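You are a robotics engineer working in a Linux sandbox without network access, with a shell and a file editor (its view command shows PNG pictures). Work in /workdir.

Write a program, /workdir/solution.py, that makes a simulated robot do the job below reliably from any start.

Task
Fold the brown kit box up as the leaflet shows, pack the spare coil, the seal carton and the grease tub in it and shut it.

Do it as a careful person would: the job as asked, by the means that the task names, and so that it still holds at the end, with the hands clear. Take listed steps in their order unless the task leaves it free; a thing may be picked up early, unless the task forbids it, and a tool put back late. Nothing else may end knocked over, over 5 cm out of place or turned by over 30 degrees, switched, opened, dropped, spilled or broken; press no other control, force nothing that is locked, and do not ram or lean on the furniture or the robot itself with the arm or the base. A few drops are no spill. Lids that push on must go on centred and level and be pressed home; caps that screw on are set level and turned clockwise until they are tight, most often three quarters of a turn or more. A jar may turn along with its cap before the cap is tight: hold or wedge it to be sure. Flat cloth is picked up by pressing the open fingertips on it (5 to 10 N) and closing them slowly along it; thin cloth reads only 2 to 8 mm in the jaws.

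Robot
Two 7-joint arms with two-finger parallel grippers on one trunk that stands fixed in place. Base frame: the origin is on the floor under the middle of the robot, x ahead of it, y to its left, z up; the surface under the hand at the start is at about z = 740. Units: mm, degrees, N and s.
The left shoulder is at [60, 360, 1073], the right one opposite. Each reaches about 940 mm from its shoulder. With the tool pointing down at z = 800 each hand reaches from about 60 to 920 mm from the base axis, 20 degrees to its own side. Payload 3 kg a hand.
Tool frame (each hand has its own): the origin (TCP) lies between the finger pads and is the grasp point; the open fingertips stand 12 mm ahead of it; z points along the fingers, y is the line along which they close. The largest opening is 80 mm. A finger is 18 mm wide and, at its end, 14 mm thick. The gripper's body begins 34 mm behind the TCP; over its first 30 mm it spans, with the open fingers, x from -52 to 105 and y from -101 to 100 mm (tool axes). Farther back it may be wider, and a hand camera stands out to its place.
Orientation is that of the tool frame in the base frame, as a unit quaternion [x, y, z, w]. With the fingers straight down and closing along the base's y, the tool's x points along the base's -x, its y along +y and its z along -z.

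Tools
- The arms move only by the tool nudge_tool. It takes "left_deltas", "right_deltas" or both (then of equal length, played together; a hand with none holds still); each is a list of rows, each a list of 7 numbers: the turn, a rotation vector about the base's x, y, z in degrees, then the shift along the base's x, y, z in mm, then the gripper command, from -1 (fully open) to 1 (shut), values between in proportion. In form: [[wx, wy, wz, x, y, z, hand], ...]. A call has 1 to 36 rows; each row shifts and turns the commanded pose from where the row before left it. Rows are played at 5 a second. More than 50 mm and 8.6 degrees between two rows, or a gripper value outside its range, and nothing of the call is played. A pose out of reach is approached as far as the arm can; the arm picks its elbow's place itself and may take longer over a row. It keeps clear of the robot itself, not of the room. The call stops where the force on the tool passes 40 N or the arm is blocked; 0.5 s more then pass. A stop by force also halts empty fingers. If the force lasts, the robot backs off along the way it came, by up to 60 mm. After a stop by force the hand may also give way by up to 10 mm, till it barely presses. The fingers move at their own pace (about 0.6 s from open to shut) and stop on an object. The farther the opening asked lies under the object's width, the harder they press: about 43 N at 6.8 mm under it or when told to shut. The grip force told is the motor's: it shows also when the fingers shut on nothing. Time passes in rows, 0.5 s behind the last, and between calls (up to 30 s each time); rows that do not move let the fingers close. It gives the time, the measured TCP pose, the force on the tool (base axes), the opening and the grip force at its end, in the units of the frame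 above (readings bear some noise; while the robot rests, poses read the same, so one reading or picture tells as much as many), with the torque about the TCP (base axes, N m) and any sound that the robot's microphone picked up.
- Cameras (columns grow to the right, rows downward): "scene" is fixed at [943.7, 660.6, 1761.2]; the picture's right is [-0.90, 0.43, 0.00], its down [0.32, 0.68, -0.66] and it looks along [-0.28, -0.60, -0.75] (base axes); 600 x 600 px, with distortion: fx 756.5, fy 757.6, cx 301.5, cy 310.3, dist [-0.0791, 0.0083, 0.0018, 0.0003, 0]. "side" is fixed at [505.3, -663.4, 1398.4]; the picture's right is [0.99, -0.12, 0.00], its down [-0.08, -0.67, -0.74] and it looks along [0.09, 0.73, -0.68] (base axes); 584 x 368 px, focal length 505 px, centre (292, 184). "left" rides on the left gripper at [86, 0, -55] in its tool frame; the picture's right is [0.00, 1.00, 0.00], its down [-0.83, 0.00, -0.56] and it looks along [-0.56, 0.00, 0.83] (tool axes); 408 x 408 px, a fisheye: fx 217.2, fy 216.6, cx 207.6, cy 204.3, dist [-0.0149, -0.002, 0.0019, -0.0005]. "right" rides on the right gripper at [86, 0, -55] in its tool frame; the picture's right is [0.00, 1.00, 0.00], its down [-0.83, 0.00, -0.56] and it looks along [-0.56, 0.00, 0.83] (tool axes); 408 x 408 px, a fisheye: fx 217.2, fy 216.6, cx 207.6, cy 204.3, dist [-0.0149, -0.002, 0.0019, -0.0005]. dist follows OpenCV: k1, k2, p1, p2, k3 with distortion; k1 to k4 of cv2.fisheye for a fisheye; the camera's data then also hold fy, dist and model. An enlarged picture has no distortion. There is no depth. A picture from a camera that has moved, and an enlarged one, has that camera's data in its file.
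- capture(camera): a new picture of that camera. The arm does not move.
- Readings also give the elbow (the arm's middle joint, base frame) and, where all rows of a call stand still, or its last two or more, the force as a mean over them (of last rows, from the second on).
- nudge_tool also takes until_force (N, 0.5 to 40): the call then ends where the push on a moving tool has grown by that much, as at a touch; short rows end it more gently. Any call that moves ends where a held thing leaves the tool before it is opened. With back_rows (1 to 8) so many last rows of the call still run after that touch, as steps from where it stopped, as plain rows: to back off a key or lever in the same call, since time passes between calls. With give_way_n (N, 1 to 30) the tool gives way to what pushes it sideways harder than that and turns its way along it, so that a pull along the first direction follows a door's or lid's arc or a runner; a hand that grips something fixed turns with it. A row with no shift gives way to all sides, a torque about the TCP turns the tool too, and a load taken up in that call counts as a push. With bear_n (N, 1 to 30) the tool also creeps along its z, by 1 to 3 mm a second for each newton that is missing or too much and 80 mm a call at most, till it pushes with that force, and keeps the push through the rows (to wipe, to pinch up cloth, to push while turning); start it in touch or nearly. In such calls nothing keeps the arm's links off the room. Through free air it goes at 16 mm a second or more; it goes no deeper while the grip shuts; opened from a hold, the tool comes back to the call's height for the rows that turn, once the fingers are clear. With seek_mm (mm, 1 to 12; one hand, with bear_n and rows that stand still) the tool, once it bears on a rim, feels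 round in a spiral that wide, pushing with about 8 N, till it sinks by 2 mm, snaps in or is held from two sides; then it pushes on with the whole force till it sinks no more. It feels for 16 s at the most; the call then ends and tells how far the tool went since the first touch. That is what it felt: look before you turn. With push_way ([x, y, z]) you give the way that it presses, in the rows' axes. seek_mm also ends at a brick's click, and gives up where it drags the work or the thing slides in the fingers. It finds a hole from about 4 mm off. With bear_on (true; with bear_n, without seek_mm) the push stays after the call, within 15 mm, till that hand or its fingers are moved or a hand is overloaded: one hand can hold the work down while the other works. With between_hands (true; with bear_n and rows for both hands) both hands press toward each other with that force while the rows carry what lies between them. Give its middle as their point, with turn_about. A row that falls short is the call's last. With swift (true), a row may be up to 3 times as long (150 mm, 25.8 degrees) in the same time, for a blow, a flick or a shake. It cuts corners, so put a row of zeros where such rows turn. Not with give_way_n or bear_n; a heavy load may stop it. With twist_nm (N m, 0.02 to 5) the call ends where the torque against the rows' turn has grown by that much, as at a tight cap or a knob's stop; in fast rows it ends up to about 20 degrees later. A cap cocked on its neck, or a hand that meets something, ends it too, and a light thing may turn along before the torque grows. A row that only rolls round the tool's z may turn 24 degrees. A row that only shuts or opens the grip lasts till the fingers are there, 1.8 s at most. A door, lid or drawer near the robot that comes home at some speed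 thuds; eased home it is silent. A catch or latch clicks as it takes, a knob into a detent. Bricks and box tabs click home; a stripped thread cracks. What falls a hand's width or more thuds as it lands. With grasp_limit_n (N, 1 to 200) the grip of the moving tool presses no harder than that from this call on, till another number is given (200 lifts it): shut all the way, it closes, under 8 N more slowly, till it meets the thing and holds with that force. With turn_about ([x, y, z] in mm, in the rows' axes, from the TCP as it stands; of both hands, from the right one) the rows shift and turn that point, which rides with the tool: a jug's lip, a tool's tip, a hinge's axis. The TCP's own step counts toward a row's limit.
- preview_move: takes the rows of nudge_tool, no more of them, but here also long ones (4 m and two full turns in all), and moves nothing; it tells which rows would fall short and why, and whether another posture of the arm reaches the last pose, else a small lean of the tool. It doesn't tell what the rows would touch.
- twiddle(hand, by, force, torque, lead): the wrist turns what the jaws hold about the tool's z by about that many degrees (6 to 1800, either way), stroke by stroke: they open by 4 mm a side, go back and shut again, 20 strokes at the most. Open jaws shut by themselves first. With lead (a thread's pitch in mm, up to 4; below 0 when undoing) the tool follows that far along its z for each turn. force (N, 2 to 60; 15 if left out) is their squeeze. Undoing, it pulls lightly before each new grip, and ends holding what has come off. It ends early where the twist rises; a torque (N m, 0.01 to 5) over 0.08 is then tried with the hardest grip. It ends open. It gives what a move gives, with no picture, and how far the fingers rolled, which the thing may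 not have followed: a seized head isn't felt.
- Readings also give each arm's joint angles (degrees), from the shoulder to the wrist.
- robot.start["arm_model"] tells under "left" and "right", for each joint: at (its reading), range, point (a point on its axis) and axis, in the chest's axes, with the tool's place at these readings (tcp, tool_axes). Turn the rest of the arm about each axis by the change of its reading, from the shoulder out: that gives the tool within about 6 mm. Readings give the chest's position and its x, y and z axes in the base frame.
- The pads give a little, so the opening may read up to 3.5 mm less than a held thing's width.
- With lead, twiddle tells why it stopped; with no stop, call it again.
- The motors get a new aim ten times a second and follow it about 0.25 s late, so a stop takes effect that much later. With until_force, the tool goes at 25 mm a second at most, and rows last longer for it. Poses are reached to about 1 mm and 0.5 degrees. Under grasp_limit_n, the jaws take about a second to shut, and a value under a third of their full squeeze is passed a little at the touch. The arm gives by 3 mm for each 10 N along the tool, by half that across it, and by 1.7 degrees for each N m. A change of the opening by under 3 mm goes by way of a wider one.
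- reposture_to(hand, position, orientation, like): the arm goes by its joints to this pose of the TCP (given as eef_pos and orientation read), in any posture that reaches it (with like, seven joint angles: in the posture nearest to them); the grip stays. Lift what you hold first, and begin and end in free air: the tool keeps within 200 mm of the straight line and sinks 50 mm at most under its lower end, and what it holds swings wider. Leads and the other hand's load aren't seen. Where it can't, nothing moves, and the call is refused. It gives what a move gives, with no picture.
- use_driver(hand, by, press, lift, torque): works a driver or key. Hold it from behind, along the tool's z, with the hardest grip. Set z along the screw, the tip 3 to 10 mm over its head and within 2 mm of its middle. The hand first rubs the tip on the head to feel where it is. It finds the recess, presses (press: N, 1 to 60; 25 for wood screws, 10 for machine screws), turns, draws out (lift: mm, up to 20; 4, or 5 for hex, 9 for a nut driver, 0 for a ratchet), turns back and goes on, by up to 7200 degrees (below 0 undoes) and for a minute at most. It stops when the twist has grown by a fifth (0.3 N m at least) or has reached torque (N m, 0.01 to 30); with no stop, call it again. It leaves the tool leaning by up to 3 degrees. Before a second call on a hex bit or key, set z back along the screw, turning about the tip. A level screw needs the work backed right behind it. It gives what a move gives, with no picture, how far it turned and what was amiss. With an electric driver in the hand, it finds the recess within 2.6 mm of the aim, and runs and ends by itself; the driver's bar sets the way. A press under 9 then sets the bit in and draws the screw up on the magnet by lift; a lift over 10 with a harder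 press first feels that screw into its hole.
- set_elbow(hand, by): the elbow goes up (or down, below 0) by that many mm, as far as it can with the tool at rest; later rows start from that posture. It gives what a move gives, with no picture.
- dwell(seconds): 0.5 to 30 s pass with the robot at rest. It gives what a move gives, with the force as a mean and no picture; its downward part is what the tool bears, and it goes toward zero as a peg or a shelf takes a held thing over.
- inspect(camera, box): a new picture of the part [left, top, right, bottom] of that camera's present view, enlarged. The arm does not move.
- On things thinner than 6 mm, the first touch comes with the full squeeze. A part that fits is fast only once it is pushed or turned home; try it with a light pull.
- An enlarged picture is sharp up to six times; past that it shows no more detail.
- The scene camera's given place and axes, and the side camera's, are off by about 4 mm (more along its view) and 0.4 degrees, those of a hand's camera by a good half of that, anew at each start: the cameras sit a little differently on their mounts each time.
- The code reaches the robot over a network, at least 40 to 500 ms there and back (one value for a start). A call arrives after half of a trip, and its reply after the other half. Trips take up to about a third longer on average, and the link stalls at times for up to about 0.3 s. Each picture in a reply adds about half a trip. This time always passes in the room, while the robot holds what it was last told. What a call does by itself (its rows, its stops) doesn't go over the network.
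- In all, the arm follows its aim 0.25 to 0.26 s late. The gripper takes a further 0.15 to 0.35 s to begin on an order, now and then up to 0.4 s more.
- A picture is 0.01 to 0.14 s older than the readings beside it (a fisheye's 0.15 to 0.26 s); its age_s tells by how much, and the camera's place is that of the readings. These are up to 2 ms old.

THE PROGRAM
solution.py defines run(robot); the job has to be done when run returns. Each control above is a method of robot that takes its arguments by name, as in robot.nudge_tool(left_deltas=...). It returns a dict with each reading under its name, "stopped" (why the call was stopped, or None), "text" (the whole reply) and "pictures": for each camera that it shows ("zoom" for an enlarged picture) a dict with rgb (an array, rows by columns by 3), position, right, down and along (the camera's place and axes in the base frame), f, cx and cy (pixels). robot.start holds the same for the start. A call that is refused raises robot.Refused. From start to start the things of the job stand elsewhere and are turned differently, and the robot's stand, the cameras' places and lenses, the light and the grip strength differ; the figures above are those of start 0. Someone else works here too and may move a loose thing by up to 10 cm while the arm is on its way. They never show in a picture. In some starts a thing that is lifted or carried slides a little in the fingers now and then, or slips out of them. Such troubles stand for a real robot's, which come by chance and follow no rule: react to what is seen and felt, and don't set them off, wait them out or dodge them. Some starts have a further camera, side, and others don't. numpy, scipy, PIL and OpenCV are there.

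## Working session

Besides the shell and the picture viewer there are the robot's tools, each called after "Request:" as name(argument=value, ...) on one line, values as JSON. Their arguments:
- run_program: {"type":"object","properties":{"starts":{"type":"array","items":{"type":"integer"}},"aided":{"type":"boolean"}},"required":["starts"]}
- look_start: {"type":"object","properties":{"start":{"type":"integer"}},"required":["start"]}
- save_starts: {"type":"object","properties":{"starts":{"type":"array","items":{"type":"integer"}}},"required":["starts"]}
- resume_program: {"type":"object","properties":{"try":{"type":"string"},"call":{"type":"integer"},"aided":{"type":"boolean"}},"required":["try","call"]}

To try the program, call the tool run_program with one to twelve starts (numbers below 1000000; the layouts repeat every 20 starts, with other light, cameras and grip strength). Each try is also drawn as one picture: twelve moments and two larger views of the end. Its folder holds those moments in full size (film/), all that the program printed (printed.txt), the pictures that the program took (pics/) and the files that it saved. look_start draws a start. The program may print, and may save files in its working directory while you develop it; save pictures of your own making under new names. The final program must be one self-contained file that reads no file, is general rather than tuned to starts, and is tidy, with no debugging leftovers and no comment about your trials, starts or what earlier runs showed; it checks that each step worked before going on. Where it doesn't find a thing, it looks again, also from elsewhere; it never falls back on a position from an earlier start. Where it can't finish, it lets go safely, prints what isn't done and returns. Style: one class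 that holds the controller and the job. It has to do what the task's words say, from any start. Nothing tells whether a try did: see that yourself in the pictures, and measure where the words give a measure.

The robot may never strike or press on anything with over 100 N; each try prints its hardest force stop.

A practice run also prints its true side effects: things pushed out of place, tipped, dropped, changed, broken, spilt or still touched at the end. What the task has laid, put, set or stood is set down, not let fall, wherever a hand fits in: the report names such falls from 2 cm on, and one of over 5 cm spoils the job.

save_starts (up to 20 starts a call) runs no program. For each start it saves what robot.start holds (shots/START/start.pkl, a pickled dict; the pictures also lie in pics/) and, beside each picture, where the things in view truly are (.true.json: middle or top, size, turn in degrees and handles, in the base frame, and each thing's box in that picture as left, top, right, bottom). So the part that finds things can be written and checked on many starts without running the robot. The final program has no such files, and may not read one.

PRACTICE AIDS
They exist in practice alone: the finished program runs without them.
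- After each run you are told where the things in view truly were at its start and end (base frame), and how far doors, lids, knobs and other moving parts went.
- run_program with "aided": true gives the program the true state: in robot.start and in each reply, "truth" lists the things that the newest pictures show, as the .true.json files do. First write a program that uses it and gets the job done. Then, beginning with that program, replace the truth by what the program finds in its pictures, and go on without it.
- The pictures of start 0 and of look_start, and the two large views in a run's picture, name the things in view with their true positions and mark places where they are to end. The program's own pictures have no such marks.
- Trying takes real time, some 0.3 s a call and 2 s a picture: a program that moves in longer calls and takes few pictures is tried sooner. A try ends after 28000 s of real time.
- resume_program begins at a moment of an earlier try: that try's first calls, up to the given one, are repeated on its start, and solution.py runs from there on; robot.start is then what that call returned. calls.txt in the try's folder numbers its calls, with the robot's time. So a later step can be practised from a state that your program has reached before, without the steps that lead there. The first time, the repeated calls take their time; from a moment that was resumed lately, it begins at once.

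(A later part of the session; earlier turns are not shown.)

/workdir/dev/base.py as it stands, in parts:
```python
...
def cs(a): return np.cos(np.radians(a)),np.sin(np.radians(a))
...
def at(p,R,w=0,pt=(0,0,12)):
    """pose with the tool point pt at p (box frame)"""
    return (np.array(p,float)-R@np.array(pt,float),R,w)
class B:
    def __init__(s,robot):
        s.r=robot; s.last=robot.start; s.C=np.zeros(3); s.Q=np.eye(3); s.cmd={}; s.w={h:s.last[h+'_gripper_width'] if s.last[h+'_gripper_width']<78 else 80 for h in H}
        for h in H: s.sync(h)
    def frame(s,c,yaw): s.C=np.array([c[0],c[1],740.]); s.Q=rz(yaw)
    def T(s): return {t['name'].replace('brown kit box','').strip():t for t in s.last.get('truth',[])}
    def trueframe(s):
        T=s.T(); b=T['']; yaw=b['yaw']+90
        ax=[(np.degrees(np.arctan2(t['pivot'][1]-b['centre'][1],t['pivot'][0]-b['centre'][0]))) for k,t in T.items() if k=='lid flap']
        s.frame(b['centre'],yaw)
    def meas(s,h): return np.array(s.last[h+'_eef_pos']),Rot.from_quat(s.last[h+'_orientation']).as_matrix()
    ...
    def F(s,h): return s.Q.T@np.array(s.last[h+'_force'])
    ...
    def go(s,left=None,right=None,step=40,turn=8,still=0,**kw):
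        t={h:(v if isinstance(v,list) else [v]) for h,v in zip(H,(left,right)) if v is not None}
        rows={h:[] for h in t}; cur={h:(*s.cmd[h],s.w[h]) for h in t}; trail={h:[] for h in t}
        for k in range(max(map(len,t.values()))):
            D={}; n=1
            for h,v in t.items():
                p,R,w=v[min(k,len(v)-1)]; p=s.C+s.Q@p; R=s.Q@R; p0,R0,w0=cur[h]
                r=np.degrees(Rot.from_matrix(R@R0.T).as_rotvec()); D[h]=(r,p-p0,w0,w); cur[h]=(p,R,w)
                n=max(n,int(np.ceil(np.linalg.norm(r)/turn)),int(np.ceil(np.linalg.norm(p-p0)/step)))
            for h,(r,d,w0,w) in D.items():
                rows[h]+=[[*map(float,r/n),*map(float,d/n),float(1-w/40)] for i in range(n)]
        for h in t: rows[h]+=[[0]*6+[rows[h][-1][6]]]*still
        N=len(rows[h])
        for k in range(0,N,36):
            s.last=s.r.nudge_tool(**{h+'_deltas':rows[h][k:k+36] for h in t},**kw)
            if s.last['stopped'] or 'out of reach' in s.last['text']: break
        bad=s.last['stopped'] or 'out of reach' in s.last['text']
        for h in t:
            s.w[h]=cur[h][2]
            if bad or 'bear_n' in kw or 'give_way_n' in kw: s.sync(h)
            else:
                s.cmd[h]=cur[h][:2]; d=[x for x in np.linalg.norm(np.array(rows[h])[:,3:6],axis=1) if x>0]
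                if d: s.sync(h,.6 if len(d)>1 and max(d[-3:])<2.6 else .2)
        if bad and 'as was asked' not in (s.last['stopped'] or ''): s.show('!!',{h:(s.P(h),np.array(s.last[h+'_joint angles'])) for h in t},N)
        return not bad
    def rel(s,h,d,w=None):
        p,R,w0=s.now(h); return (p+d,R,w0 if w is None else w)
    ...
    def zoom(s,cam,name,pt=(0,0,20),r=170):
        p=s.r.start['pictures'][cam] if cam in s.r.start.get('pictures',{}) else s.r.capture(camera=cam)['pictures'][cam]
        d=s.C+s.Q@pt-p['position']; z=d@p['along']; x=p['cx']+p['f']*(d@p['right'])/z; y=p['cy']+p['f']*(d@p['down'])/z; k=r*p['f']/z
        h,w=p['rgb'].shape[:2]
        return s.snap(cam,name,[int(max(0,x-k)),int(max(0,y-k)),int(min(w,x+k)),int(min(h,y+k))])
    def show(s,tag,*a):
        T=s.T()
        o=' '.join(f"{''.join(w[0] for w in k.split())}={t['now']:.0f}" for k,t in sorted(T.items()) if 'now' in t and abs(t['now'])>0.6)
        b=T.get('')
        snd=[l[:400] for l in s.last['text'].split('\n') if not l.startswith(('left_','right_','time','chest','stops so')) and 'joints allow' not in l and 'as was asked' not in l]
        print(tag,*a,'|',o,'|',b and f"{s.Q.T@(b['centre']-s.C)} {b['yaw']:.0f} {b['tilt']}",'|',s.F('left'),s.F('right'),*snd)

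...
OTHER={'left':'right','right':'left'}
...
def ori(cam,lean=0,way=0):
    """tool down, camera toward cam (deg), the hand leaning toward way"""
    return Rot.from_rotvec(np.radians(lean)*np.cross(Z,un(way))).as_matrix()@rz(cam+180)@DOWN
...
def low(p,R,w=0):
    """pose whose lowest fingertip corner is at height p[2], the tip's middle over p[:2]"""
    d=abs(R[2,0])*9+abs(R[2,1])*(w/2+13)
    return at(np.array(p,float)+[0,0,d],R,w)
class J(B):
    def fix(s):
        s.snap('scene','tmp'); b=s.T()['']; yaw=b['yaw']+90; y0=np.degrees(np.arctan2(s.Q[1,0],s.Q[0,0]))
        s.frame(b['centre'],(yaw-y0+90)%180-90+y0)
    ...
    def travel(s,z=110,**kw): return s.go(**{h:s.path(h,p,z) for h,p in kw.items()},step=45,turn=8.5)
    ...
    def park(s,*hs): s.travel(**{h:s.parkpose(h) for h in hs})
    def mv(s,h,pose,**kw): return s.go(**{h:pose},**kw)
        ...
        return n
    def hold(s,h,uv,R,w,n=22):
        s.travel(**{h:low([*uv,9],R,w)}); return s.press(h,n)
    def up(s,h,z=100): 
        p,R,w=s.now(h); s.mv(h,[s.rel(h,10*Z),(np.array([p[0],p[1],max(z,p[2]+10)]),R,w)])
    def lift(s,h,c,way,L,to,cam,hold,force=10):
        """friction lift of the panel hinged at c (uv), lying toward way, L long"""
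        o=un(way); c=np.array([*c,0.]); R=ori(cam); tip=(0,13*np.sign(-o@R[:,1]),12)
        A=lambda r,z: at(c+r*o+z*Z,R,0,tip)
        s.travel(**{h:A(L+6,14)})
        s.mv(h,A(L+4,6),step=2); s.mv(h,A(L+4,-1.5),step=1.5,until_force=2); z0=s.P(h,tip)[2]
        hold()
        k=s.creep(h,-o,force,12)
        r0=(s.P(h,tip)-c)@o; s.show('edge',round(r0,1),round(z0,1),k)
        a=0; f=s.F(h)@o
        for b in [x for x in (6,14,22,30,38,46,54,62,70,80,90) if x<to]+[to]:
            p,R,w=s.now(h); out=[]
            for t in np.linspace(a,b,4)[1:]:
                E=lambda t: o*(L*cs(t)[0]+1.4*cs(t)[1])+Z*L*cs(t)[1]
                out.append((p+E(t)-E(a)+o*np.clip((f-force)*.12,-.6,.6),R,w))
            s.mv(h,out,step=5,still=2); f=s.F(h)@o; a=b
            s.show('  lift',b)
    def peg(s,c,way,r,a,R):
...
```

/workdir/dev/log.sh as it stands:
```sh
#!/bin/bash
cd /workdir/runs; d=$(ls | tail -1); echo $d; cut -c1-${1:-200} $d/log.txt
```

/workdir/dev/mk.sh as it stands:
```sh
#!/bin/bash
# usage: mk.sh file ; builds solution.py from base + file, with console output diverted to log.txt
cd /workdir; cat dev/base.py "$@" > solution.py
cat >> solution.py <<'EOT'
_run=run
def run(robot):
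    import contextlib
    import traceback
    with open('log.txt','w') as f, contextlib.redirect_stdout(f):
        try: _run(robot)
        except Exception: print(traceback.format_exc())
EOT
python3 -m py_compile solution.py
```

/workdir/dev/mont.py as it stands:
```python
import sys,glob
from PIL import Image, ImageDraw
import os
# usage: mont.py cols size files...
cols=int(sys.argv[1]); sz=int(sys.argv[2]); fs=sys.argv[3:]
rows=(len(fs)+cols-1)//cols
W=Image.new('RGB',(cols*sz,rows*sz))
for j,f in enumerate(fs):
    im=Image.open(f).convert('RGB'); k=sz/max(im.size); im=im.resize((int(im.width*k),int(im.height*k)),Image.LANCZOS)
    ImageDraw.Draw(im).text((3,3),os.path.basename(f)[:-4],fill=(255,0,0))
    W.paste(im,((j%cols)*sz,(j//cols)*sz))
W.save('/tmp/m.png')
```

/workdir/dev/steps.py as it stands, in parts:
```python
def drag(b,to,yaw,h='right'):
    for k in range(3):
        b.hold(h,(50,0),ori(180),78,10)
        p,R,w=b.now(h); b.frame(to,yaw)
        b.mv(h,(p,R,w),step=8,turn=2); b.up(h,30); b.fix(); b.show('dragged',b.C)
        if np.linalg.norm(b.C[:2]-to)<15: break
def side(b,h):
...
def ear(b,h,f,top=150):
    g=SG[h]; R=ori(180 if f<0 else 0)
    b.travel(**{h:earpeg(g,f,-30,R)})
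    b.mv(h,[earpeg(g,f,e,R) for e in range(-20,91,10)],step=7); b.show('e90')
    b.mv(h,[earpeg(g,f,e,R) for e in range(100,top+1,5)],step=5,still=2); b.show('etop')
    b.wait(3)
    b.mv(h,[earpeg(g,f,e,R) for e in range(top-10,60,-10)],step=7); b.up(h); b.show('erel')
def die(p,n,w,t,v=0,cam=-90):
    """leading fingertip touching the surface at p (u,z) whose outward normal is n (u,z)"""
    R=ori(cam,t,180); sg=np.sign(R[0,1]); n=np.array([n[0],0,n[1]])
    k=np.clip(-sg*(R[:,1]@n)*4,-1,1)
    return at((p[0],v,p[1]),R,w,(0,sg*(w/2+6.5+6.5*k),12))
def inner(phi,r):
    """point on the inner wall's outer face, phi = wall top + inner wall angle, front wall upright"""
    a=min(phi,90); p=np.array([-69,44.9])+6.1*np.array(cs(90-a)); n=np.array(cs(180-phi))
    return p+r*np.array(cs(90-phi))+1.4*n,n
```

```bash
cd /workdir; cat > dev/fk.py <<'EOT'
import pickle,numpy as np
from scipy.spatial.transform import Rotation as Rot
np.set_printoptions(precision=1,suppress=True,linewidth=200)
st=pickle.load(open('/workdir/shots/0/start.pkl','rb'))
AM=st['arm_model']
def fk(h,q):
    m=AM[h]; J=m['joints']; R=np.eye(3); t=np.zeros(3); pts=[]; ax=[]
    for j,a in zip(J,q):
        p=R@j['point']+t; x=R@j['axis']; pts.append(p); ax.append(x)
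        D=Rot.from_rotvec(x*np.radians(a-j['at'])).as_matrix(); R=D@R; t=D@(t-p)+p
    c=np.array([0,0,1072.9])
    return np.array(pts)+c,np.array(ax),R@m['tcp']+t+c,R@np.array(m['tool_axes']).T
if __name__=='__main__':
    print(AM)
    for q in ([6.6,30.1,37.3,142.3,-55.3,21.8,8.4],[3.4,23.2,38.1,138.9,-67.2,26.6,15.8]):
        P,A,t,R=fk('right',q); print(P,t)
EOT
python3 dev/fk.py; python3 dev/mont.py 3 500 runs/029_start0/film/0[3-9]*.png runs/029_start0/film/1*.png
```

```text
{'left': {'at': [5.81, -13.97, 8.06, 137.5, 2.33, 56.37, 12.36], 'range': [[-164.0, 164.0], [-99.0, 99.0], [-164.0, 164.0], [6.0, 174.0], [-164.0, 164.0], [-33.0, 179.0], [-209.0, 119.0]], 'point': [[60.0, 360.0, 0.0], [60.0, 360.0, 0.0], [-15.9, 367.7, 306.6], [61.8, 348.2, 326.4], [418.0, 266.8, 182.3], [418.0, 266.8, 182.3], [503.9, 248.0, 75.3]], 'axis': [[0.0, 0.0, -1.0], [0.1013, 0.9949, 0.0], [0.2402, -0.0245, -0.9704], [0.2356, 0.9713, 0.0339], [-0.8133, 0.178, 0.5539], [0.2138, 0.9769, 0.0], [0.0, 0.0, 1.0]], 'slides': [False, False, False, False, False, False, False], 'tcp': [503.9, 248.0, -24.7], 'tool_axes': [[-1.0, -0.0003, 0.0], [-0.0003, 1.0, 0.0], [0.0, 0.0, -1.0]]}, 'right': {'at': [8.39, -6.06, 5.48, 132.9, 0.72, 53.13, 13.38], 'range': [[-164.0, 164.0], [-99.0, 99.0], [-164.0, 164.0], [6.0, 174.0], [-164.0, 164.0], [-33.0, 179.0], [-209.0, 119.0]], 'point': [[60.0, -360.0, 0.0], [60.0, -360.0, 0.0], [27.0, -364.9, 314.2], [106.6, -345.2, 322.9], [453.4, -261.5, 158.5], [453.4, -261.5, 158.5], [539.0, -241.1, 51.5]], 'axis': [[0.0, 0.0, 1.0], [-0.1459, 0.9893, 0.0], [-0.1044, -0.0154, 0.9944], [-0.2392, 0.9709, -0.0101], [0.7782, 0.1855, -0.6], [-0.2318, 0.9728, 0.0], [0.0, 0.0, -1.0]], 'slides': [False, False, False, False, False, False, False], 'tcp': [539.0, -241.1, -48.5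], 'tool_axes': [[-1.0, -0.0003, 0.0], [-0.0003, 1.0, 0.0], [0.0, 0.0, -1.0]]}}Traceback (most recent call last):
  File "/workdir/dev/fk.py", line 16, in <module>
    P,A,t,R=fk('right',q); print(P,t)
            ~~^^^^^^^^^^^
  File "/workdir/dev/fk.py", line 7, in fk
    m=AM[h]; J=m['joints']; R=np.eye(3); t=np.zeros(3); pts=[]; ax=[]
               ~^^^^^^^^^^
KeyError: 'joints'
```

View /tmp/m.png

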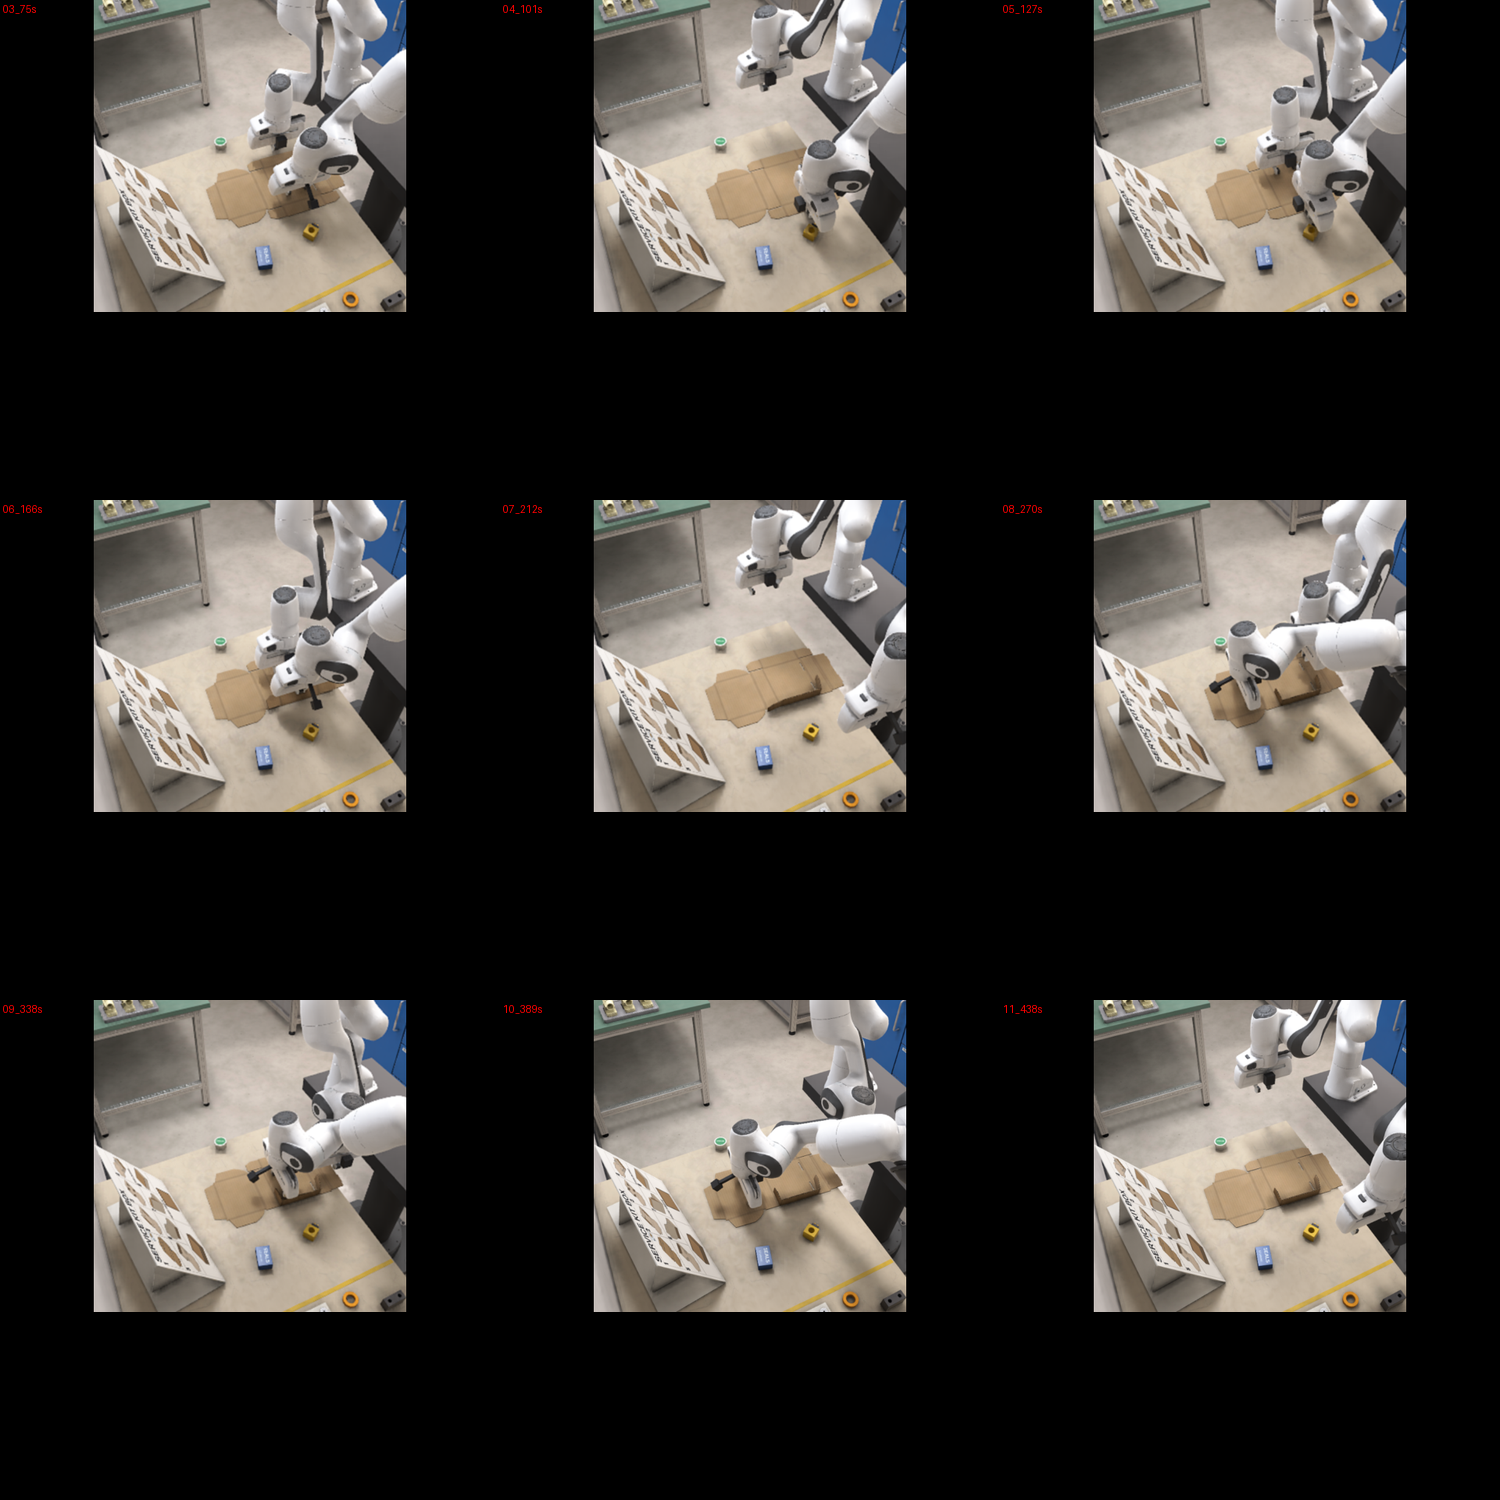

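```bash
cd /workdir; python3 - <<'EOT'
s=open('/workdir/dev/fk.py').read()
s=s.replace("J=m['joints'];","J=[dict(at=a,point=np.array(p),axis=np.array(x)) for a,p,x in zip(m['at'],m['point'],m['axis'])];").replace("    print(AM)\n","")
open('/workdir/dev/fk.py','w').write(s)
EOT
python3 dev/fk.py
cat > dev/e.py <<'EOT'
def probe(b,h,d):
    r=b.r.preview_move(**{h+'_deltas':[[0,0,0,*map(float,b.Q@d),1]]})
    return r['text']
def run(robot):
    b=J(robot); b.frame([490,-22],0); b.park('left','right')
    def st(tag):
        print(tag,[(b.P(h),np.array(b.last[h+'_joint angles']),np.array(b.last[h+'_elbow'])) for h in H])
    for hold,cam,lean in (((150,0),0,0),((35,0),0,0),((35,0),180,0),((150,0),180,0),((150,0),0,20)):
        b.travel(left=low([*hold,40],ori(cam,lean,0),78))
        b.travel(right=at((-230,0,100),ori(-90))); 
        b.mv('right',at((hold[0]-150,0,100),ori(-90)),step=6); st((hold,cam,lean))
        print(probe(b,'right',np.array([30,0,0]))[:600])
        b.mv('right',at((-230,0,100),ori(-90))); b.park('left','right')
EOT
dev/mk.sh dev/e.py
```

```text
[[  60.  -360.  1072.9]
 [  60.  -360.  1072.9]
 [ 217.4 -341.8 1346.3]
 [ 268.1 -285.7 1313.4]
 [ 326.1  -95.9  974.4]
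 [ 326.1  -95.9  974.4]
 [ 321.4   -8.   867.4]] [321.7  -8.  767.4]
[[  60.  -360.  1072.9]
 [  60.  -360.  1072.9]
 [ 184.3 -352.7 1363.3]
 [ 240.8 -298.3 1337.8]
 [ 364.   -96.5 1024.1]
 [ 364.   -96.5 1024.1]
 [ 376.7  -13.   914.3]] [402.3 -15.7 817.7]
```

Request:
run_program(starts=[0], aided=true)

```text
start 0: the program ran to its end; ended at 83 s after 31 calls; force stops 0; side effects: none; picture: runs/030_start0/film.png
truly, at the start (base frame, mm): brown kit box middle [551.0, -33.0, 741.0], turned -101.0 degrees; spare coil middle [527.0, 181.0, 754.0], turned 120.0 degrees; brown kit box inside top [553.0, -34.0, 743.0], turned -101.0 degrees; seal carton middle [693.0, 196.0, 753.0], turned 73.0 degrees; grease tub middle [635.0, -268.0, 754.0], turned 151.0 degrees; brown kit box right side middle [530.0, -134.0, 741.0], turned to 0.0 degrees (shut 90.0, open 0.0); brown kit box right back ear middle [619.0, -152.0, 741.0], turned to 0.0 degrees (shut 90.0, open 0.0); brown kit box right front ear middle [440.0, -116.0, 741.0], turned to -0.0 degrees (shut 90.0, open 0.0); brown kit box right lid wing middle [708.0, -160.0, 741.0], turned to 0.0 degrees (shut 90.0, open 0.0); locating ring middle [538.0, 402.0, 745.0], turned 90.0 degrees; sprue bush middle [628.0, 407.0, 761.0], turned -90.0 degrees; brown kit box left front ear middle [481.0, 86.0, 741.0], turned to -0.0 degrees (shut 90.0, open 0.0); brown kit box back wall middle [640.0, -51.0, 741.0], turned to -0.0 degrees (shut 90.0, open 0.0); brown kit box left side middle [572.0, 68.0, 741.0], turned to 0.0 degrees (shut 90.0, open 0.0); spacer block middle [443.0, 457.0, 757.0], turned -90.0 degrees; lifting eye middle [688.0, 407.0, 773.0], turned -90.0 degrees
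truly, at the end (base frame, mm): brown kit box middle [551.0, -33.0, 741.0], turned -101.0 degrees; spare coil middle [527.0, 181.0, 754.0], turned 120.0 degrees; brown kit box inside top [553.0, -34.0, 743.0], turned -101.0 degrees; seal carton middle [693.0, 196.0, 753.0], turned 73.0 degrees; grease tub middle [635.0, -268.0, 754.0], turned 151.0 degrees; locating ring middle [538.0, 402.0, 745.0], turned 90.0 degrees; spacer block middle [443.0, 457.0, 757.0], turned -90.0 degrees; core insert middle [538.0, 465.0, 751.0], turned -90.0 degrees; brown kit box right side middle [530.0, -134.0, 741.0], turned to 0.0 degrees (shut 90.0, open 0.0); brown kit box right front ear middle [440.0, -116.0, 741.0], turned to -0.0 degrees (shut 90.0, open 0.0); sprue bush middle [628.0, 407.0, 761.0], turned -90.0 degrees; spacer block middle [443.0, 527.0, 757.0], turned -90.0 degrees; brown kit box left front ear middle [481.0, 86.0, 741.0], turned to -0.0 degrees (shut 90.0, open 0.0); brown kit box right back ear middle [619.0, -152.0, 741.0], turned to 0.0 degrees (shut 90.0, open 0.0); guide pillar middle [628.0, 467.0, 761.0], turned -90.0 degrees; core insert middle [538.0, 527.0, 751.0], turned -90.0 degrees
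truly, parts that move: brown kit box right side turns from 90 (shut) to 0 (open) degrees: 0 at the start, 0 to 0 on the way, 0 at the end; brown kit box right back ear turns from 90 (shut) to 0 (open) degrees: 0 at the start, 0 to 0 on the way, 0 at the end; brown kit box right front ear turns from 90 (shut) to 0 (open) degrees: -0 at the start, -0 to -0 on the way, -0 at the end; brown kit box right lid wing turns from 90 (shut) to 0 (open) degrees: 0 at the start, 0 to 0 on the way, 0 at the end; brown kit box left front ear turns from 90 (shut) to 0 (open) degrees: -0 at the start, -0 to -0 on the way, -0 at the end; brown kit box back wall turns from 90 (shut) to 0 (open) degrees: -0 at the start, -0 to -0 on the way, -0 at the end; brown kit box left side turns from 90 (shut) to 0 (open) degrees: 0 at the start, 0 to 0 on the way, 0 at the end; brown kit box left back ear turns from 90 (shut) to 0 (open) degrees: 0 at the start, 0 to 0 on the way, 0 at the end
```

```bash
cd /workdir; dev/log.sh 420 | sed 's/array//g'
```

```text
030_start0
!! {'right': (([-114. ,   -0.8,   99.2]), ([ 27.8,  10.5,  17.9, 144.7,  -7.8,  25.7, -37.3]))} 39 |  | [ 61. -11.   1.] -101 0 | [-0.3  0.  -0.6] [-0.5  0.   0. ] right hand out of reach, approached as far as the arm can: row 21 (row 21: the arm would meet the other arm; short by 6.0 mm and 0.0 degrees)
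((150, 0), 0, 0) [(([148.5,  -1.4,  38.3]), ([  25.2,   47.7,    9.8,   90.6,  -11. ,   42.7, -140. ]), ([ 314. ,  224.3, 1225.4])), (([-114. ,   -0.8,   99.2]), ([ 27.8,  10.5,  17.9, 144.7,  -7.8,  25.7, -37.3]), ([ 167.9, -276.3, 1370.6]))]
right hand would fall short: row 1 (row 1: the arm would meet the other arm; short by 30.0 mm and 0.0 degrees; no clear posture reaches the last pose from here; it does with the tool turned by [0.0, -30.0, 0.0] degrees about the base axes)
!! {'right': (([-175.1,  -81.4,  123.1]), ([ 28.9,  -8.1,  17.7, 163.2,   6.4,  24.6, -49.5]))} 10 |  | [ 61. -11.   1.] -101 0 | [ 0.   0.6 -0.6] [-0.4 -0.1 -0.8] right hand out of reach, approached as far as the arm can: row 7 (row 7: the arm would meet the other arm; short by 23.0 mm and 0.0 degrees)
!! {'right': (([-174.7,  -81.9,  123. ]), ([ 28.9,  -8.1,  17.6, 163.2,   6.6,  24.6, -49.8]))} 18 |  | [ 61. -11.   1.] -101 0 | [-0.3 -0.1  0.2] [ 0.2 -0.4  0. ] right hand out of reach, approached as far as the arm can: row 1 (row 1: the arm would meet the other arm; short by 6.0 mm and 0.0 degrees)
((35, 0), 0, 0) [(([36.2, -2.2, 39.1]), ([  29.7,   35.3,    9.5,  114.1,  -10.8,   31.3, -133.5]), ([ 271.5,  225.7, 1282.7])), (([-174.7,  -81.9,  123. ]), ([ 28.9,  -8.1,  17.6, 163.2,   6.6,  24.6, -49.8]), ([  78.3, -320.3, 1395.4]))]
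right hand would fall short: row 1 (row 1: the arm would meet the other arm; short by 28.0 mm and 0.0 degrees; no clear posture reaches the last pose from here; it does with the tool turned by [0.0, -15.0, 0.0] degrees about the base axes)
!! {'right': (([-174.7,  -81.8,  123.1]), ([ 28.9,  -8.1,  17.6, 163.2,   6.6,  24.6, -49.8]))} 3 |  | [ 61. -11.   1.] -101 0 | [-0.6  0.1 -0.5] [ 0.7 -0.2  0.9] right hand out of reach, approached as far as the arm can: row 1 (row 1: the arm would meet the other arm; short by 35.0 mm and 0.0 degrees)
!! {'right': (([-167.7,  -94.6,  123.5]), ([ 28. ,  -8.6,  16.2, 163.7,   5.3,  24.8, -50.6]))} 10 |  | [ 61. -11.   1.] -101 0 | [ 1.  -0.1  0. ] [ 0.3  0.2 -1.3] right hand out of reach, approached as far as the arm can: row 7 (row 7: the arm would meet the other arm; short by 39.0 mm and 0.0 degrees)
!! {'right': (([-166.8,  -93.5,  123.3]), ([ 28. ,  -8.4,  16.2, 163.5,   5.3,  24.8, -50.6]))} 19 |  | [ 61. -11.   1.] -101 0 | [-0.3  0.9  0.6] [0.1 0.1 0.3] right hand out of reach, approached as far as the arm can: row 1 (row 1: the arm would meet the other arm; short by 5.0 mm and 0.0 degrees)
((35, 0), 180, 0) [(([36.6,  0.6, 38.8]), ([ 38.2,  34.7,   1. , 114.7,  -1. ,  30.6,  39.9]), ([ 255.8,  204.7, 1284.4])), (([-166.8,  -93.5,  123.3]), ([ 28. ,  -8.4,  16.2, 163.5,   5.3,  24.8, -50.6]), ([  76.7, -326.1, 1397.4]))]
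right hand would fall short: row 1 (row 1: the arm would meet the other arm; short by 30.0 mm and 0.0 degrees; no clear posture reaches the last pose from here; it does with the tool turned by [0.0, -15.0, 0.0] degrees about the base axes)
!! {'right': (([-166.8,  -93.5,  123.3]), ([ 28. ,  -8.4,  16.2, 163.5,   5.3,  24.8, -50.6]))} 3 |  | [ 61. -11.   1.] -101 0 | [ 0.5 -0.5  0.2] [ 0.   0.5 -0.5] right hand out of reach, approached as far as the arm can: row 1 (row 1: the arm would meet the other arm; short by 39.0 mm and 0.0 degrees)
!! {'right': (([-111.9,   -0.4,   97.2]), ([ 27.3,  11. ,  18.2, 144.3,  -8.1,  25.6, -37.8]))} 39 |  | [ 61. -11.   1.] -101 0 | [-0.3  0.5  0.2] [ 0.5  0.4 -0.6] right hand out of reach, approached as far as the arm can: row 21 (row 21: the arm would meet the other arm; short by 6.0 mm and 0.0 degrees)
((150, 0), 180, 0) [(([148.7,  -0.1,  38.4]), ([36. , 47.2, -3. , 90.8,  3.1, 42.2, 31.6]), ([ 296.6,  194.6, 1225.7])), (([-111.9,   -0.4,   97.2]), ([ 27.3,  11. ,  18.2, 144.3,  -8.1,  25.6, -37.8]), ([ 169.6, -276. , 1366.7]))]
right hand would fall short: row 1 (row 1: the arm would meet the other arm; short by 30.0 mm and 0.0 degrees; no clear posture reaches the last pose from here; it does with the tool turned by [0.0, -15.0, 0.0] degrees about the base axes)
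!! {'right': (([-27.2,   0.7, 100.7]), ([ 23.2,  18.2,  16. , 132.3,  -9.5,  30.4, -43. ]))} 39 |  | [ 61. -11.   1.] -101 0 | [ 0.6  0.2 -0.1] [-0.6  0.9  0.5] right hand out of reach, approached as far as the arm can: row 35 (row 35: the arm would meet the other arm; short by 4.0 mm and 0.0 degrees)
((150, 0), 0, 20) [(([150.2,  -0.3,  42.4]), ([  21.6,   59.4,   14. ,   66.6,   -2.2,   72.1, -148.2]), ([ 344.1,  222.6, 1164.6])), (([-27.2,   0.7, 100.7]), ([ 23.2,  18.2,  16. , 132.3,  -9.5,  30.4, -43. ]), ([ 211.9, -270. , 1348.3]))]
right hand would fall short: row 1 (row 1: the arm would meet the other arm; short by 30.0 mm and 0.0 degrees; no clear posture reaches the last pose from here; it does with the tool turned by [0.0, -15.0, 0.0] degrees about the base axes)
```

```bash
cd /workdir; python3 - <<'EOT'
s=open('/workdir/dev/base.py').read()
s=s.replace("def lift(s,h,c,way,L,to,cam,hold,force=10)","def lift(s,h,c,way,L,to,cam,hold,force=15)").replace("def hold(s,h,uv,R,w,n=22)","def hold(s,h,uv,R,w,n=28)")
s=s.replace("""s.mv(h,out,step=5,still=2); f=s.F(h)@o; a=b""","""s.mv(h,out,step=5,still=2); f=s.F(h)@o; a=b; force*=.9""")
s=s.replace("s.show('!!',{h:(s.P(h),np.array(s.last[h+'_joint angles'])) for h in t},N)","s.show('!!',*[s.P(h) for h in t],N); s.bad+=1; assert s.bad<3")
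s=s.replace("class B:\n","class B:\n    bad=0\n")
s=s.replace("s.show('  lift',b)","s.log.append(f'{b}:{f:.0f}/{s.F(h)[2]:.0f}')\n        s.show('lift',*s.log)").replace("        a=0; f=s.F(h)@o","        a=0; f=s.F(h)@o; s.log=[]")
open('/workdir/dev/base.py','w').write(s)
EOT
cat >> dev/steps.py <<'EOT'
def tray(b):
    b.trueframe(); b.park('left','right')
    drag(b,[470,-20],0); b.park('right')
    side(b,'right'); b.fix()
    b.park('left','right')
    side(b,'left'); b.fix()
    b.park('left','right')
    for h in H:
        k=OTHER[h]
        b.hold(k,(160,0),ori(0,10,0),78,20); ear(b,h,-1); b.up(k); b.park(h,k); b.fix()
        b.hold(k,(-115,0),ori(180),78,20); ear(b,h,1); b.up(k); b.park(h,k); b.fix()
    b.show('tray')
def front(b):
    h,k='left','right'; v=42
    b.lift(h,(-69,v),180,94,50,90,lambda: b.hold(k,(15,-42),ori(-90,10,-90),50),force=7)
    b.mv(h,b.rel(h,[-40,0,0]),step=5); b.show('rest')
    b.up(k); b.fix(); b.hold(k,(160,-20),ori(0,15,0),78); b.fix()
    w,t=34,15
    D=lambda p,n,t=t: die(p,n,w,t,v,90)
    b.travel(**{h:D((-178,22),(-1,0))})
    P=lambda a: (-69-94*cs(a)[0]-1.4-5,max(22,94*cs(a)[1]-16))
    b.mv(h,[D(P(a),(-1,0)) for a in range(25,76,5)],step=6); b.show('75')
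    for phi in range(0,151,15):
        b.mv(h,D(*inner(phi,max(22,30-phi/8)),t if phi<=105 else t*(150-phi)/45),step=3,still=2); b.show(phi,b.P(h))
    b.mv(h,at((-66,v,18),ori(90),w),step=2,still=2); b.show('down',b.P(h))
    for w in (24,16,8,0):
        b.mv(h,at((-66,v,18),ori(90),w),still=4); b.show('pinch',w,b.last[h+'_gripper_width'])
    b.mv(h,at((-66,v,18),ori(90),30),still=4); b.show('open'); b.up(h); b.up(k); b.park(h,k); b.fix(); b.show('end')
    b.zoom('scene','f2',(-40,0,20),130)
EOT
cat > dev/e.py <<'EOT'
def run(robot):
    b=J(robot); tray(b); front(b)
EOT
dev/mk.sh dev/steps.py dev/e.py
```

```text
(no output)
```

Request:
run_program(starts=[0], aided=true)

```text
start 0: the program ran to its end; ended at 445 s after 211 calls; force stops 1, the hardest at 40 N; side effects: none; picture: runs/031_start0/film.png
truly, at the start (base frame, mm): brown kit box middle [551.0, -33.0, 741.0], turned -101.0 degrees; spare coil middle [527.0, 181.0, 754.0], turned 120.0 degrees; brown kit box inside top [553.0, -34.0, 743.0], turned -101.0 degrees; seal carton middle [693.0, 196.0, 753.0], turned 73.0 degrees; grease tub middle [635.0, -268.0, 754.0], turned 151.0 degrees; brown kit box right side middle [530.0, -134.0, 741.0], turned to 0.0 degrees (shut 90.0, open 0.0); brown kit box right back ear middle [619.0, -152.0, 741.0], turned to 0.0 degrees (shut 90.0, open 0.0); brown kit box right front ear middle [440.0, -116.0, 741.0], turned to -0.0 degrees (shut 90.0, open 0.0); brown kit box right lid wing middle [708.0, -160.0, 741.0], turned to 0.0 degrees (shut 90.0, open 0.0); locating ring middle [538.0, 402.0, 745.0], turned 90.0 degrees; sprue bush middle [628.0, 407.0, 761.0], turned -90.0 degrees; brown kit box left front ear middle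 [481.0, 86.0, 741.0], turned to -0.0 degrees (shut 90.0, open 0.0); brown kit box back wall middle [640.0, -51.0, 741.0], turned to -0.0 degrees (shut 90.0, open 0.0); brown kit box left side middle [572.0, 68.0, 741.0], turned to 0.0 degrees (shut 90.0, open 0.0); spacer block middle [443.0, 457.0, 757.0], turned -90.0 degrees; lifting eye middle [688.0, 407.0, 773.0], turned -90.0 degrees
truly, at the end (base frame, mm): brown kit box middle [493.0, -25.0, 742.0], turned -94.0 degrees; spare coil middle [527.0, 181.0, 754.0], turned 120.0 degrees; brown kit box inside top [495.0, -25.0, 743.0], turned -94.0 degrees; seal carton middle [693.0, 196.0, 753.0], turned 73.0 degrees; grease tub middle [635.0, -268.0, 754.0], turned 151.0 degrees; locating ring middle [538.0, 402.0, 745.0], turned 90.0 degrees; spacer block middle [443.0, 457.0, 757.0], turned -90.0 degrees; brown kit box right side middle [487.0, -108.0, 763.0], turned to 84.5 degrees (shut 90.0, open 0.0); core insert middle [538.0, 465.0, 751.0], turned -90.0 degrees; sprue bush middle [628.0, 407.0, 761.0], turned -90.0 degrees; brown kit box right front ear middle [420.0, -77.0, 765.0], turned to 83.1 degrees (shut 90.0, open 0.0); spacer block middle [443.0, 527.0, 757.0], turned -90.0 degrees; brown kit box right back ear middle [557.0, -89.0, 765.0], turned to 84.6 degrees (shut 90.0, open 0.0); guide pillar middle [628.0, 467.0, 761.0], turned -90.0 degrees; brown kit box left side middle [499.0, 58.0, 763.0], turned to 85.4 degrees (shut 90.0, open 0.0); core insert middle [538.0, 527.0, 751.0], turned -90.0 degrees
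truly, parts that move: brown kit box right side turns from 90 (shut) to 0 (open) degrees: 0 at the start, 0 to 144.1 on the way, 84.5 at the end; brown kit box right back ear turns from 90 (shut) to 0 (open) degrees: 0 at the start, -22.6 to 147 on the way, 84.6 at the end; brown kit box right front ear turns from 90 (shut) to 0 (open) degrees: -0 at the start, -22.7 to 140.7 on the way, 83.1 at the end; brown kit box right lid wing turns from 90 (shut) to 0 (open) degrees: 0 at the start, 0 to 0.6 on the way, 0.6 at the end; brown kit box left front ear turns from 90 (shut) to 0 (open) degrees: -0 at the start, -26.3 to 151.2 on the way, 86.5 at the end; brown kit box back wall turns from 90 (shut) to 0 (open) degrees: -0 at the start, -2.3 to 0.3 on the way, -0.1 at the end; brown kit box left side turns from 90 (shut) to 0 (open) degrees: 0 at the start, 0 to 145.5 on the way, 85.4 at the end; brown kit box left back ear turns from 90 (shut) to 0 (open) degrees: 0 at the start, -26.3 to 147.2 on the way, 84.6 at the end
```

```bash
cd /workdir; dev/log.sh 260 | grep -v '^e90\|^etop\|^up\|^90 |'
```

```text
031_start0
dragged [478. -20. 740.] |  | [0. 0. 1.] -95 0 | [-1.3 -0.   0. ] [ 0.5  0.  -0.6]
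edge 42.2 0.5 7 |  | [1.  0.1 1. ] -95 0 | [-6.8  4.8 27.6] [  2.2 -14.3   1.4]
lift 6:15/-2 14:10/-1 22:10/-1 30:13/2 38:11/4 46:9/4 50:8/5 | rs=54 | [1.9 1.2 1. ] -95 0 | [-4.7  6.3 27. ] [ 0.2 -8.3  4.8]
rest | rs=25 | [2.  0.2 1. ] -95 0 | [-5.3  5.6 28.2] [ 0.5  0.7 -0.6]
150 | rbe=-17 rfe=-17 rs=143 | [2.  0.2 1. ] -95 0 | [-2.9  4.6 26.8] [-2.8 -5.8  9.1]
rel | rbe=-9 rfe=-9 rs=84 | [2.  0.2 1. ] -95 0 | [-3.4  4.4 27.3] [-0.8  0.9  0. ]
edge 43.3 0.2 8 | rbe=-9 rfe=-9 rs=84 | [1.9 1.2 1. ] -95 0 | [ 1.3 15.6  1.9] [-3.7 -4.4 27.8]
lift 6:15/0 14:12/-1 22:12/-1 30:9/0 38:11/3 46:8/2 50:7/3 | ls=53 rbe=-9 rfe=-9 rs=84 | [2.  0.2 1. ] -95 0 | [0.9 7.2 3.3] [-3.2 -5.3 27.7]
rest | ls=25 rbe=-9 rfe=-9 rs=84 | [2.  0.2 1. ] -95 0 | [-0.1 -0.7 -0.7] [-3.5 -5.1 28.8]
150 | lbe=-19 lfe=-19 ls=144 rbe=-9 rfe=-9 rs=84 | [2.  0.2 1. ] -95 0 | [-2.6  8.3  8.9] [-1.1 -3.9 27. ]
rel | lbe=-11 lfe=-11 ls=85 rbe=-9 rfe=-9 rs=84 | [2.  0.2 1. ] -95 0 | [ 0.1  0.8 -0.3] [-1.4 -3.3 28. ]
erel | lbe=-11 lfe=86 ls=78 rbe=-9 | [ 8.3 -3.3  1. ] -94 0 | [ 1.1 -0.2 -0.7] [ 4.7 -2.3 13.9]
erel | lbe=85 lfe=86 ls=81 rfe=-9 rs=84 | [1.  0.1 2. ] -94 0 | [-0.2  0.4 -0.2] [-2.1 -3.3 17.5]
erel | lbe=85 rbe=-9 rfe=81 rs=81 | [ 2.3 -3.9  2. ] -94 0 | [-2.4  4.1 19.1] [ 0.3  0.2 -0.7]
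erel | lfe=86 ls=81 rbe=85 rfe=81 rs=80 | [0. 0. 2.] -94 0 | [-1.9  2.7 19.1] [ 0.6 -0.8  0. ]
tray | ls=81 rbe=85 rfe=81 rs=80 | [0. 0. 2.] -94 0 | [ 0.3  0.1 -0.5] [ 0.9 -0.3  0.1]
edge 92.4 -1.4 9 | lbe=85 lfe=86 ls=81 rbe=85 rfe=81 rs=80 | [0.9 1.1 1. ] -94 0 | [-6.5 -0.1  0.5] [-1.  -2.7 27.2]
lift 6:4/1 14:5/0 22:2/-1 30:2/-1 38:3/-1 46:3/1 50:3/1 | fw=41 iw=10 lbe=85 lfe=86 ls=81 rbe=85 rfe=81 rs=80 wt=10 | [1.9 1.1 1. ] -94 0 | [-3.2  1.7  1.4] [-0.9 -2.7 27.5]
rest | fw=16 lbe=85 lfe=86 ls=81 rbe=85 rfe=81 rs=80 | [1.9 1.1 1. ] -94 0 | [0.6 0.2 0.1] [-0.8 -2.3 27.7]
75 | fw=63 iw=8 lbe=85 lfe=86 rbe=85 wt=9 | [1.  0.1 2. ] -94 0 | [-2.6 -0.5  0.8] [-4.4 -5.2 26.2]
0 [-98.8  42.4  73.3] | fw=85 iw=6 lfe=88 rbe=85 rfe=88 wt=7 | [1.  0.1 2. ] -94 0 | [-1.5  0.6  0.8] [-3.9 -3.3 26.7]
15 [-90.3  41.8  71.7] | fw=91 iw=6 lfe=92 rbe=85 rfe=91 wt=8 | [1.  0.1 2. ] -94 0 | [-1.8  0.7  0.2] [-2.9 -3.1 26.3]
30 [-83.2  41.6  67.5] | fw=93 iw=11 lfe=106 ls=81 rbe=85 wt=14 | [1.  0.1 1. ] -94 0 | [-2.3  2.   4.4] [-3.4 -3.1 25.9]
45 [-76.8  41.   61.7] | fw=93 iw=13 lfe=108 ls=80 rbe=85 rfe=105 wt=26 | [1.  0.1 1. ] -94 0 | [0.  0.9 5.9] [-4.7 -3.4 26.4]
60 [-72.   41.   55.7] | fw=92 iw=13 lfe=100 ls=80 rbe=85 rfe=99 wt=42 | [1.  0.1 1. ] -94 0 | [ 1.7 -0.9  7.1] [-3.8 -3.2 27.2]
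75 [-68.   40.7  49.3] | fw=92 iw=26 lfe=102 ls=80 rbe=85 rfe=100 wt=45 | [1.  0.1 1. ] -94 0 | [-7.1  1.5  6.6] [-3.5 -3.5 25.2]
90 [-59.   40.4  46.2] | fw=92 iw=41 lfe=102 ls=81 rbe=85 rfe=100 wt=46 | [2.  0.1 1. ] -94 0 | [-4.9  0.3  9.1] [-2.3 -2.8 26.6]
105 [-58.9  40.1  43.5] | fw=92 iw=50 lfe=101 ls=82 rbe=85 rfe=99 wt=45 | [2.  0.1 1. ] -94 0 | [-6.4  4.3 18.4] [-1.7 -2.5 25.7]
120 [-59.3  39.7  35.7] | fw=91 iw=79 lfe=94 ls=83 rbe=85 rfe=94 wt=43 | [2.  0.1 1. ] -94 0 | [-0.4 -0.6  8.9] [-2.7 -2.6 25.7]
135 [-61.3  40.5  31.4] | fw=88 iw=91 lfe=89 ls=84 rbe=85 rfe=89 wt=43 | [2.  0.1 2. ] -94 0 | [3.5 1.3 2.8] [-2.4 -3.  26.8]
150 [-64.4  40.4  29.4] | fw=88 iw=100 lfe=89 ls=85 rbe=85 rfe=89 wt=43 | [2.  0.1 2. ] -94 0 | [ 6.6 -1.   4.8] [-3.2 -2.7 27. ]
down [-64.8  40.5  19.5] | fw=89 iw=108 lfe=89 ls=86 rbe=85 rfe=89 wt=47 | [2.  0.1 2. ] -94 0 | [ 4.7 -0.6  5.3] [-3.6 -2.8 25.2]
pinch 24 25.0 | bw=-1 fw=89 iw=113 lfe=90 ls=87 l=1 rbe=85 rfe=90 wt=49 | [2.  0.1 2. ] -94 0 | [ 5.2 -0.1  1.8] [-2.2 -3.3 26.1]
pinch 16 16.7 | bw=-1 fw=90 iw=121 lfe=90 ls=87 l=1 rbe=85 rfe=90 wt=51 | [1.9 1.1 3. ] -94 0 | [ 5.  -0.4 -0.6] [-1.9 -2.2 26.3]
pinch 8 8.9 | bw=-2 fw=91 iw=121 lfe=90 ls=88 l=2 rbe=85 rfe=90 wt=58 | [1.9 1.1 3. ] -94 0 | [ 7.1 -1.4 -0.1] [-3.6 -2.6 26.6]
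pinch 0 8.9 | bw=-2 fw=91 iw=120 lfe=90 ls=88 l=2 rbe=85 rfe=90 wt=59 | [1.9 1.1 3. ] -94 0 | [ 7.6 -1.9 -0.1] [-2.8 -2.  26.1]
open | bw=-2 fw=89 iw=110 lfe=89 ls=88 l=1 rbe=85 rfe=89 wt=49 | [1.9 1.1 2. ] -94 0 | [2.2 0.5 1.1] [-4.1 -2.3 26.2]
!! [159.  -20.5   5.5] 4 | fw=53 iw=70 lfe=86 ls=85 rbe=85 wt=33 | [1.  0.1 2. ] -94 0 | [ 1.1 -0.2  0.6] [ 0.5 -1.5  2.4] stopped in row 2 (right hand): the force on the tool passed its limit at 40 N (the readings are from after the stop); the commanded pose 
end | ls=85 rbe=85 rfe=83 rs=84 | [0. 0. 2.] -94 0 | [-0.6 -0.   0.1] [ 0.2  0.3 -0.4]
```

```bash
cd /workdir; dev/log.sh 200 | grep '^e90\|^etop\|^up'; sed -n '92,112p' runs/031_start0/calls.txt | tr '\n' ';'
```

```text
up | rbe=-9 rfe=-9 rs=84 | [2.  0.2 1. ] -95 0 | [ 0.4 -0.8 -0.1] [ 0.  -0.3  0.2]
up | lbe=-11 lfe=-11 ls=85 rbe=-9 rfe=-9 rs=84 | [2.  0.2 2. ] -95 0 | [ 0.1 -0.1  0.4] [ 0.1 -0.7  0. ]
e90 | lbe=-11 lfe=92 ls=92 | [1.9 1.2 2. ] -95 0 | [-0.7  0.2  0. ] [-3.8 -3.7 17.9]
etop | lfe=151 ls=79 rbe=-9 | [ 8.3 -3.3  2. ] -94 0 | [-0.5 -0.   0.3] [ 5.6 -2.8 14.9]
e90 | lbe=89 lfe=86 ls=90 rbe=-9 rfe=-9 | [1.  0.1 2. ] -94 0 | [0.2 0.6 0. ] [-3.3 -2.4 16.9]
etop | lbe=147 lfe=86 ls=82 rfe=-9 rs=84 | [1.  0.1 2. ] -94 0 | [-0.3 -1.3 -0.1] [-3.5 -3.2 18. ]
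e90 | lfe=86 rfe=87 rs=92 | [ 2.3 -3.9  2. ] -94 0 | [-2.1  2.  18.8] [-0.6  1.5  0.1]
etop | lfe=86 rfe=141 rs=83 | [ 2.3 -3.9  1. ] -94 0 | [-1.8  2.2 19.1] [-0.6 -0.   1.9]
e90 | lbe=85 lfe=86 rbe=90 rfe=81 rs=91 | [0. 0. 2.] -94 0 | [-1.3  1.9 18.3] [ 1.2 -0.5  0.4]
etop | lbe=85 lfe=86 ls=81 rbe=147 rfe=81 rs=81 | [0. 0. 1.] -94 0 | [-1.   3.2 18.5] [0.2 0.5 0.9]
92 185.8 s nudge_tool;93 187.0 s nudge_tool;94 190.8 s nudge_tool;95 194.8 s nudge_tool;96 198.4 s nudge_tool;97 202.2 s dwell;98 205.2 s nudge_tool;99 206.7 s nudge_tool;100 208.3 s nudge_tool;101 211.9 s nudge_tool;102 212.2 s capture;103 216.2 s nudge_tool;104 218.0 s nudge_tool;105 219.2 s nudge_tool;106 220.6 s nudge_tool;107 221.8 s nudge_tool;108 225.8 s nudge_tool;109 229.8 s nudge_tool;110 233.6 s nudge_tool;111 237.4 s dwell;112 240.4 s nudge_tool;
```

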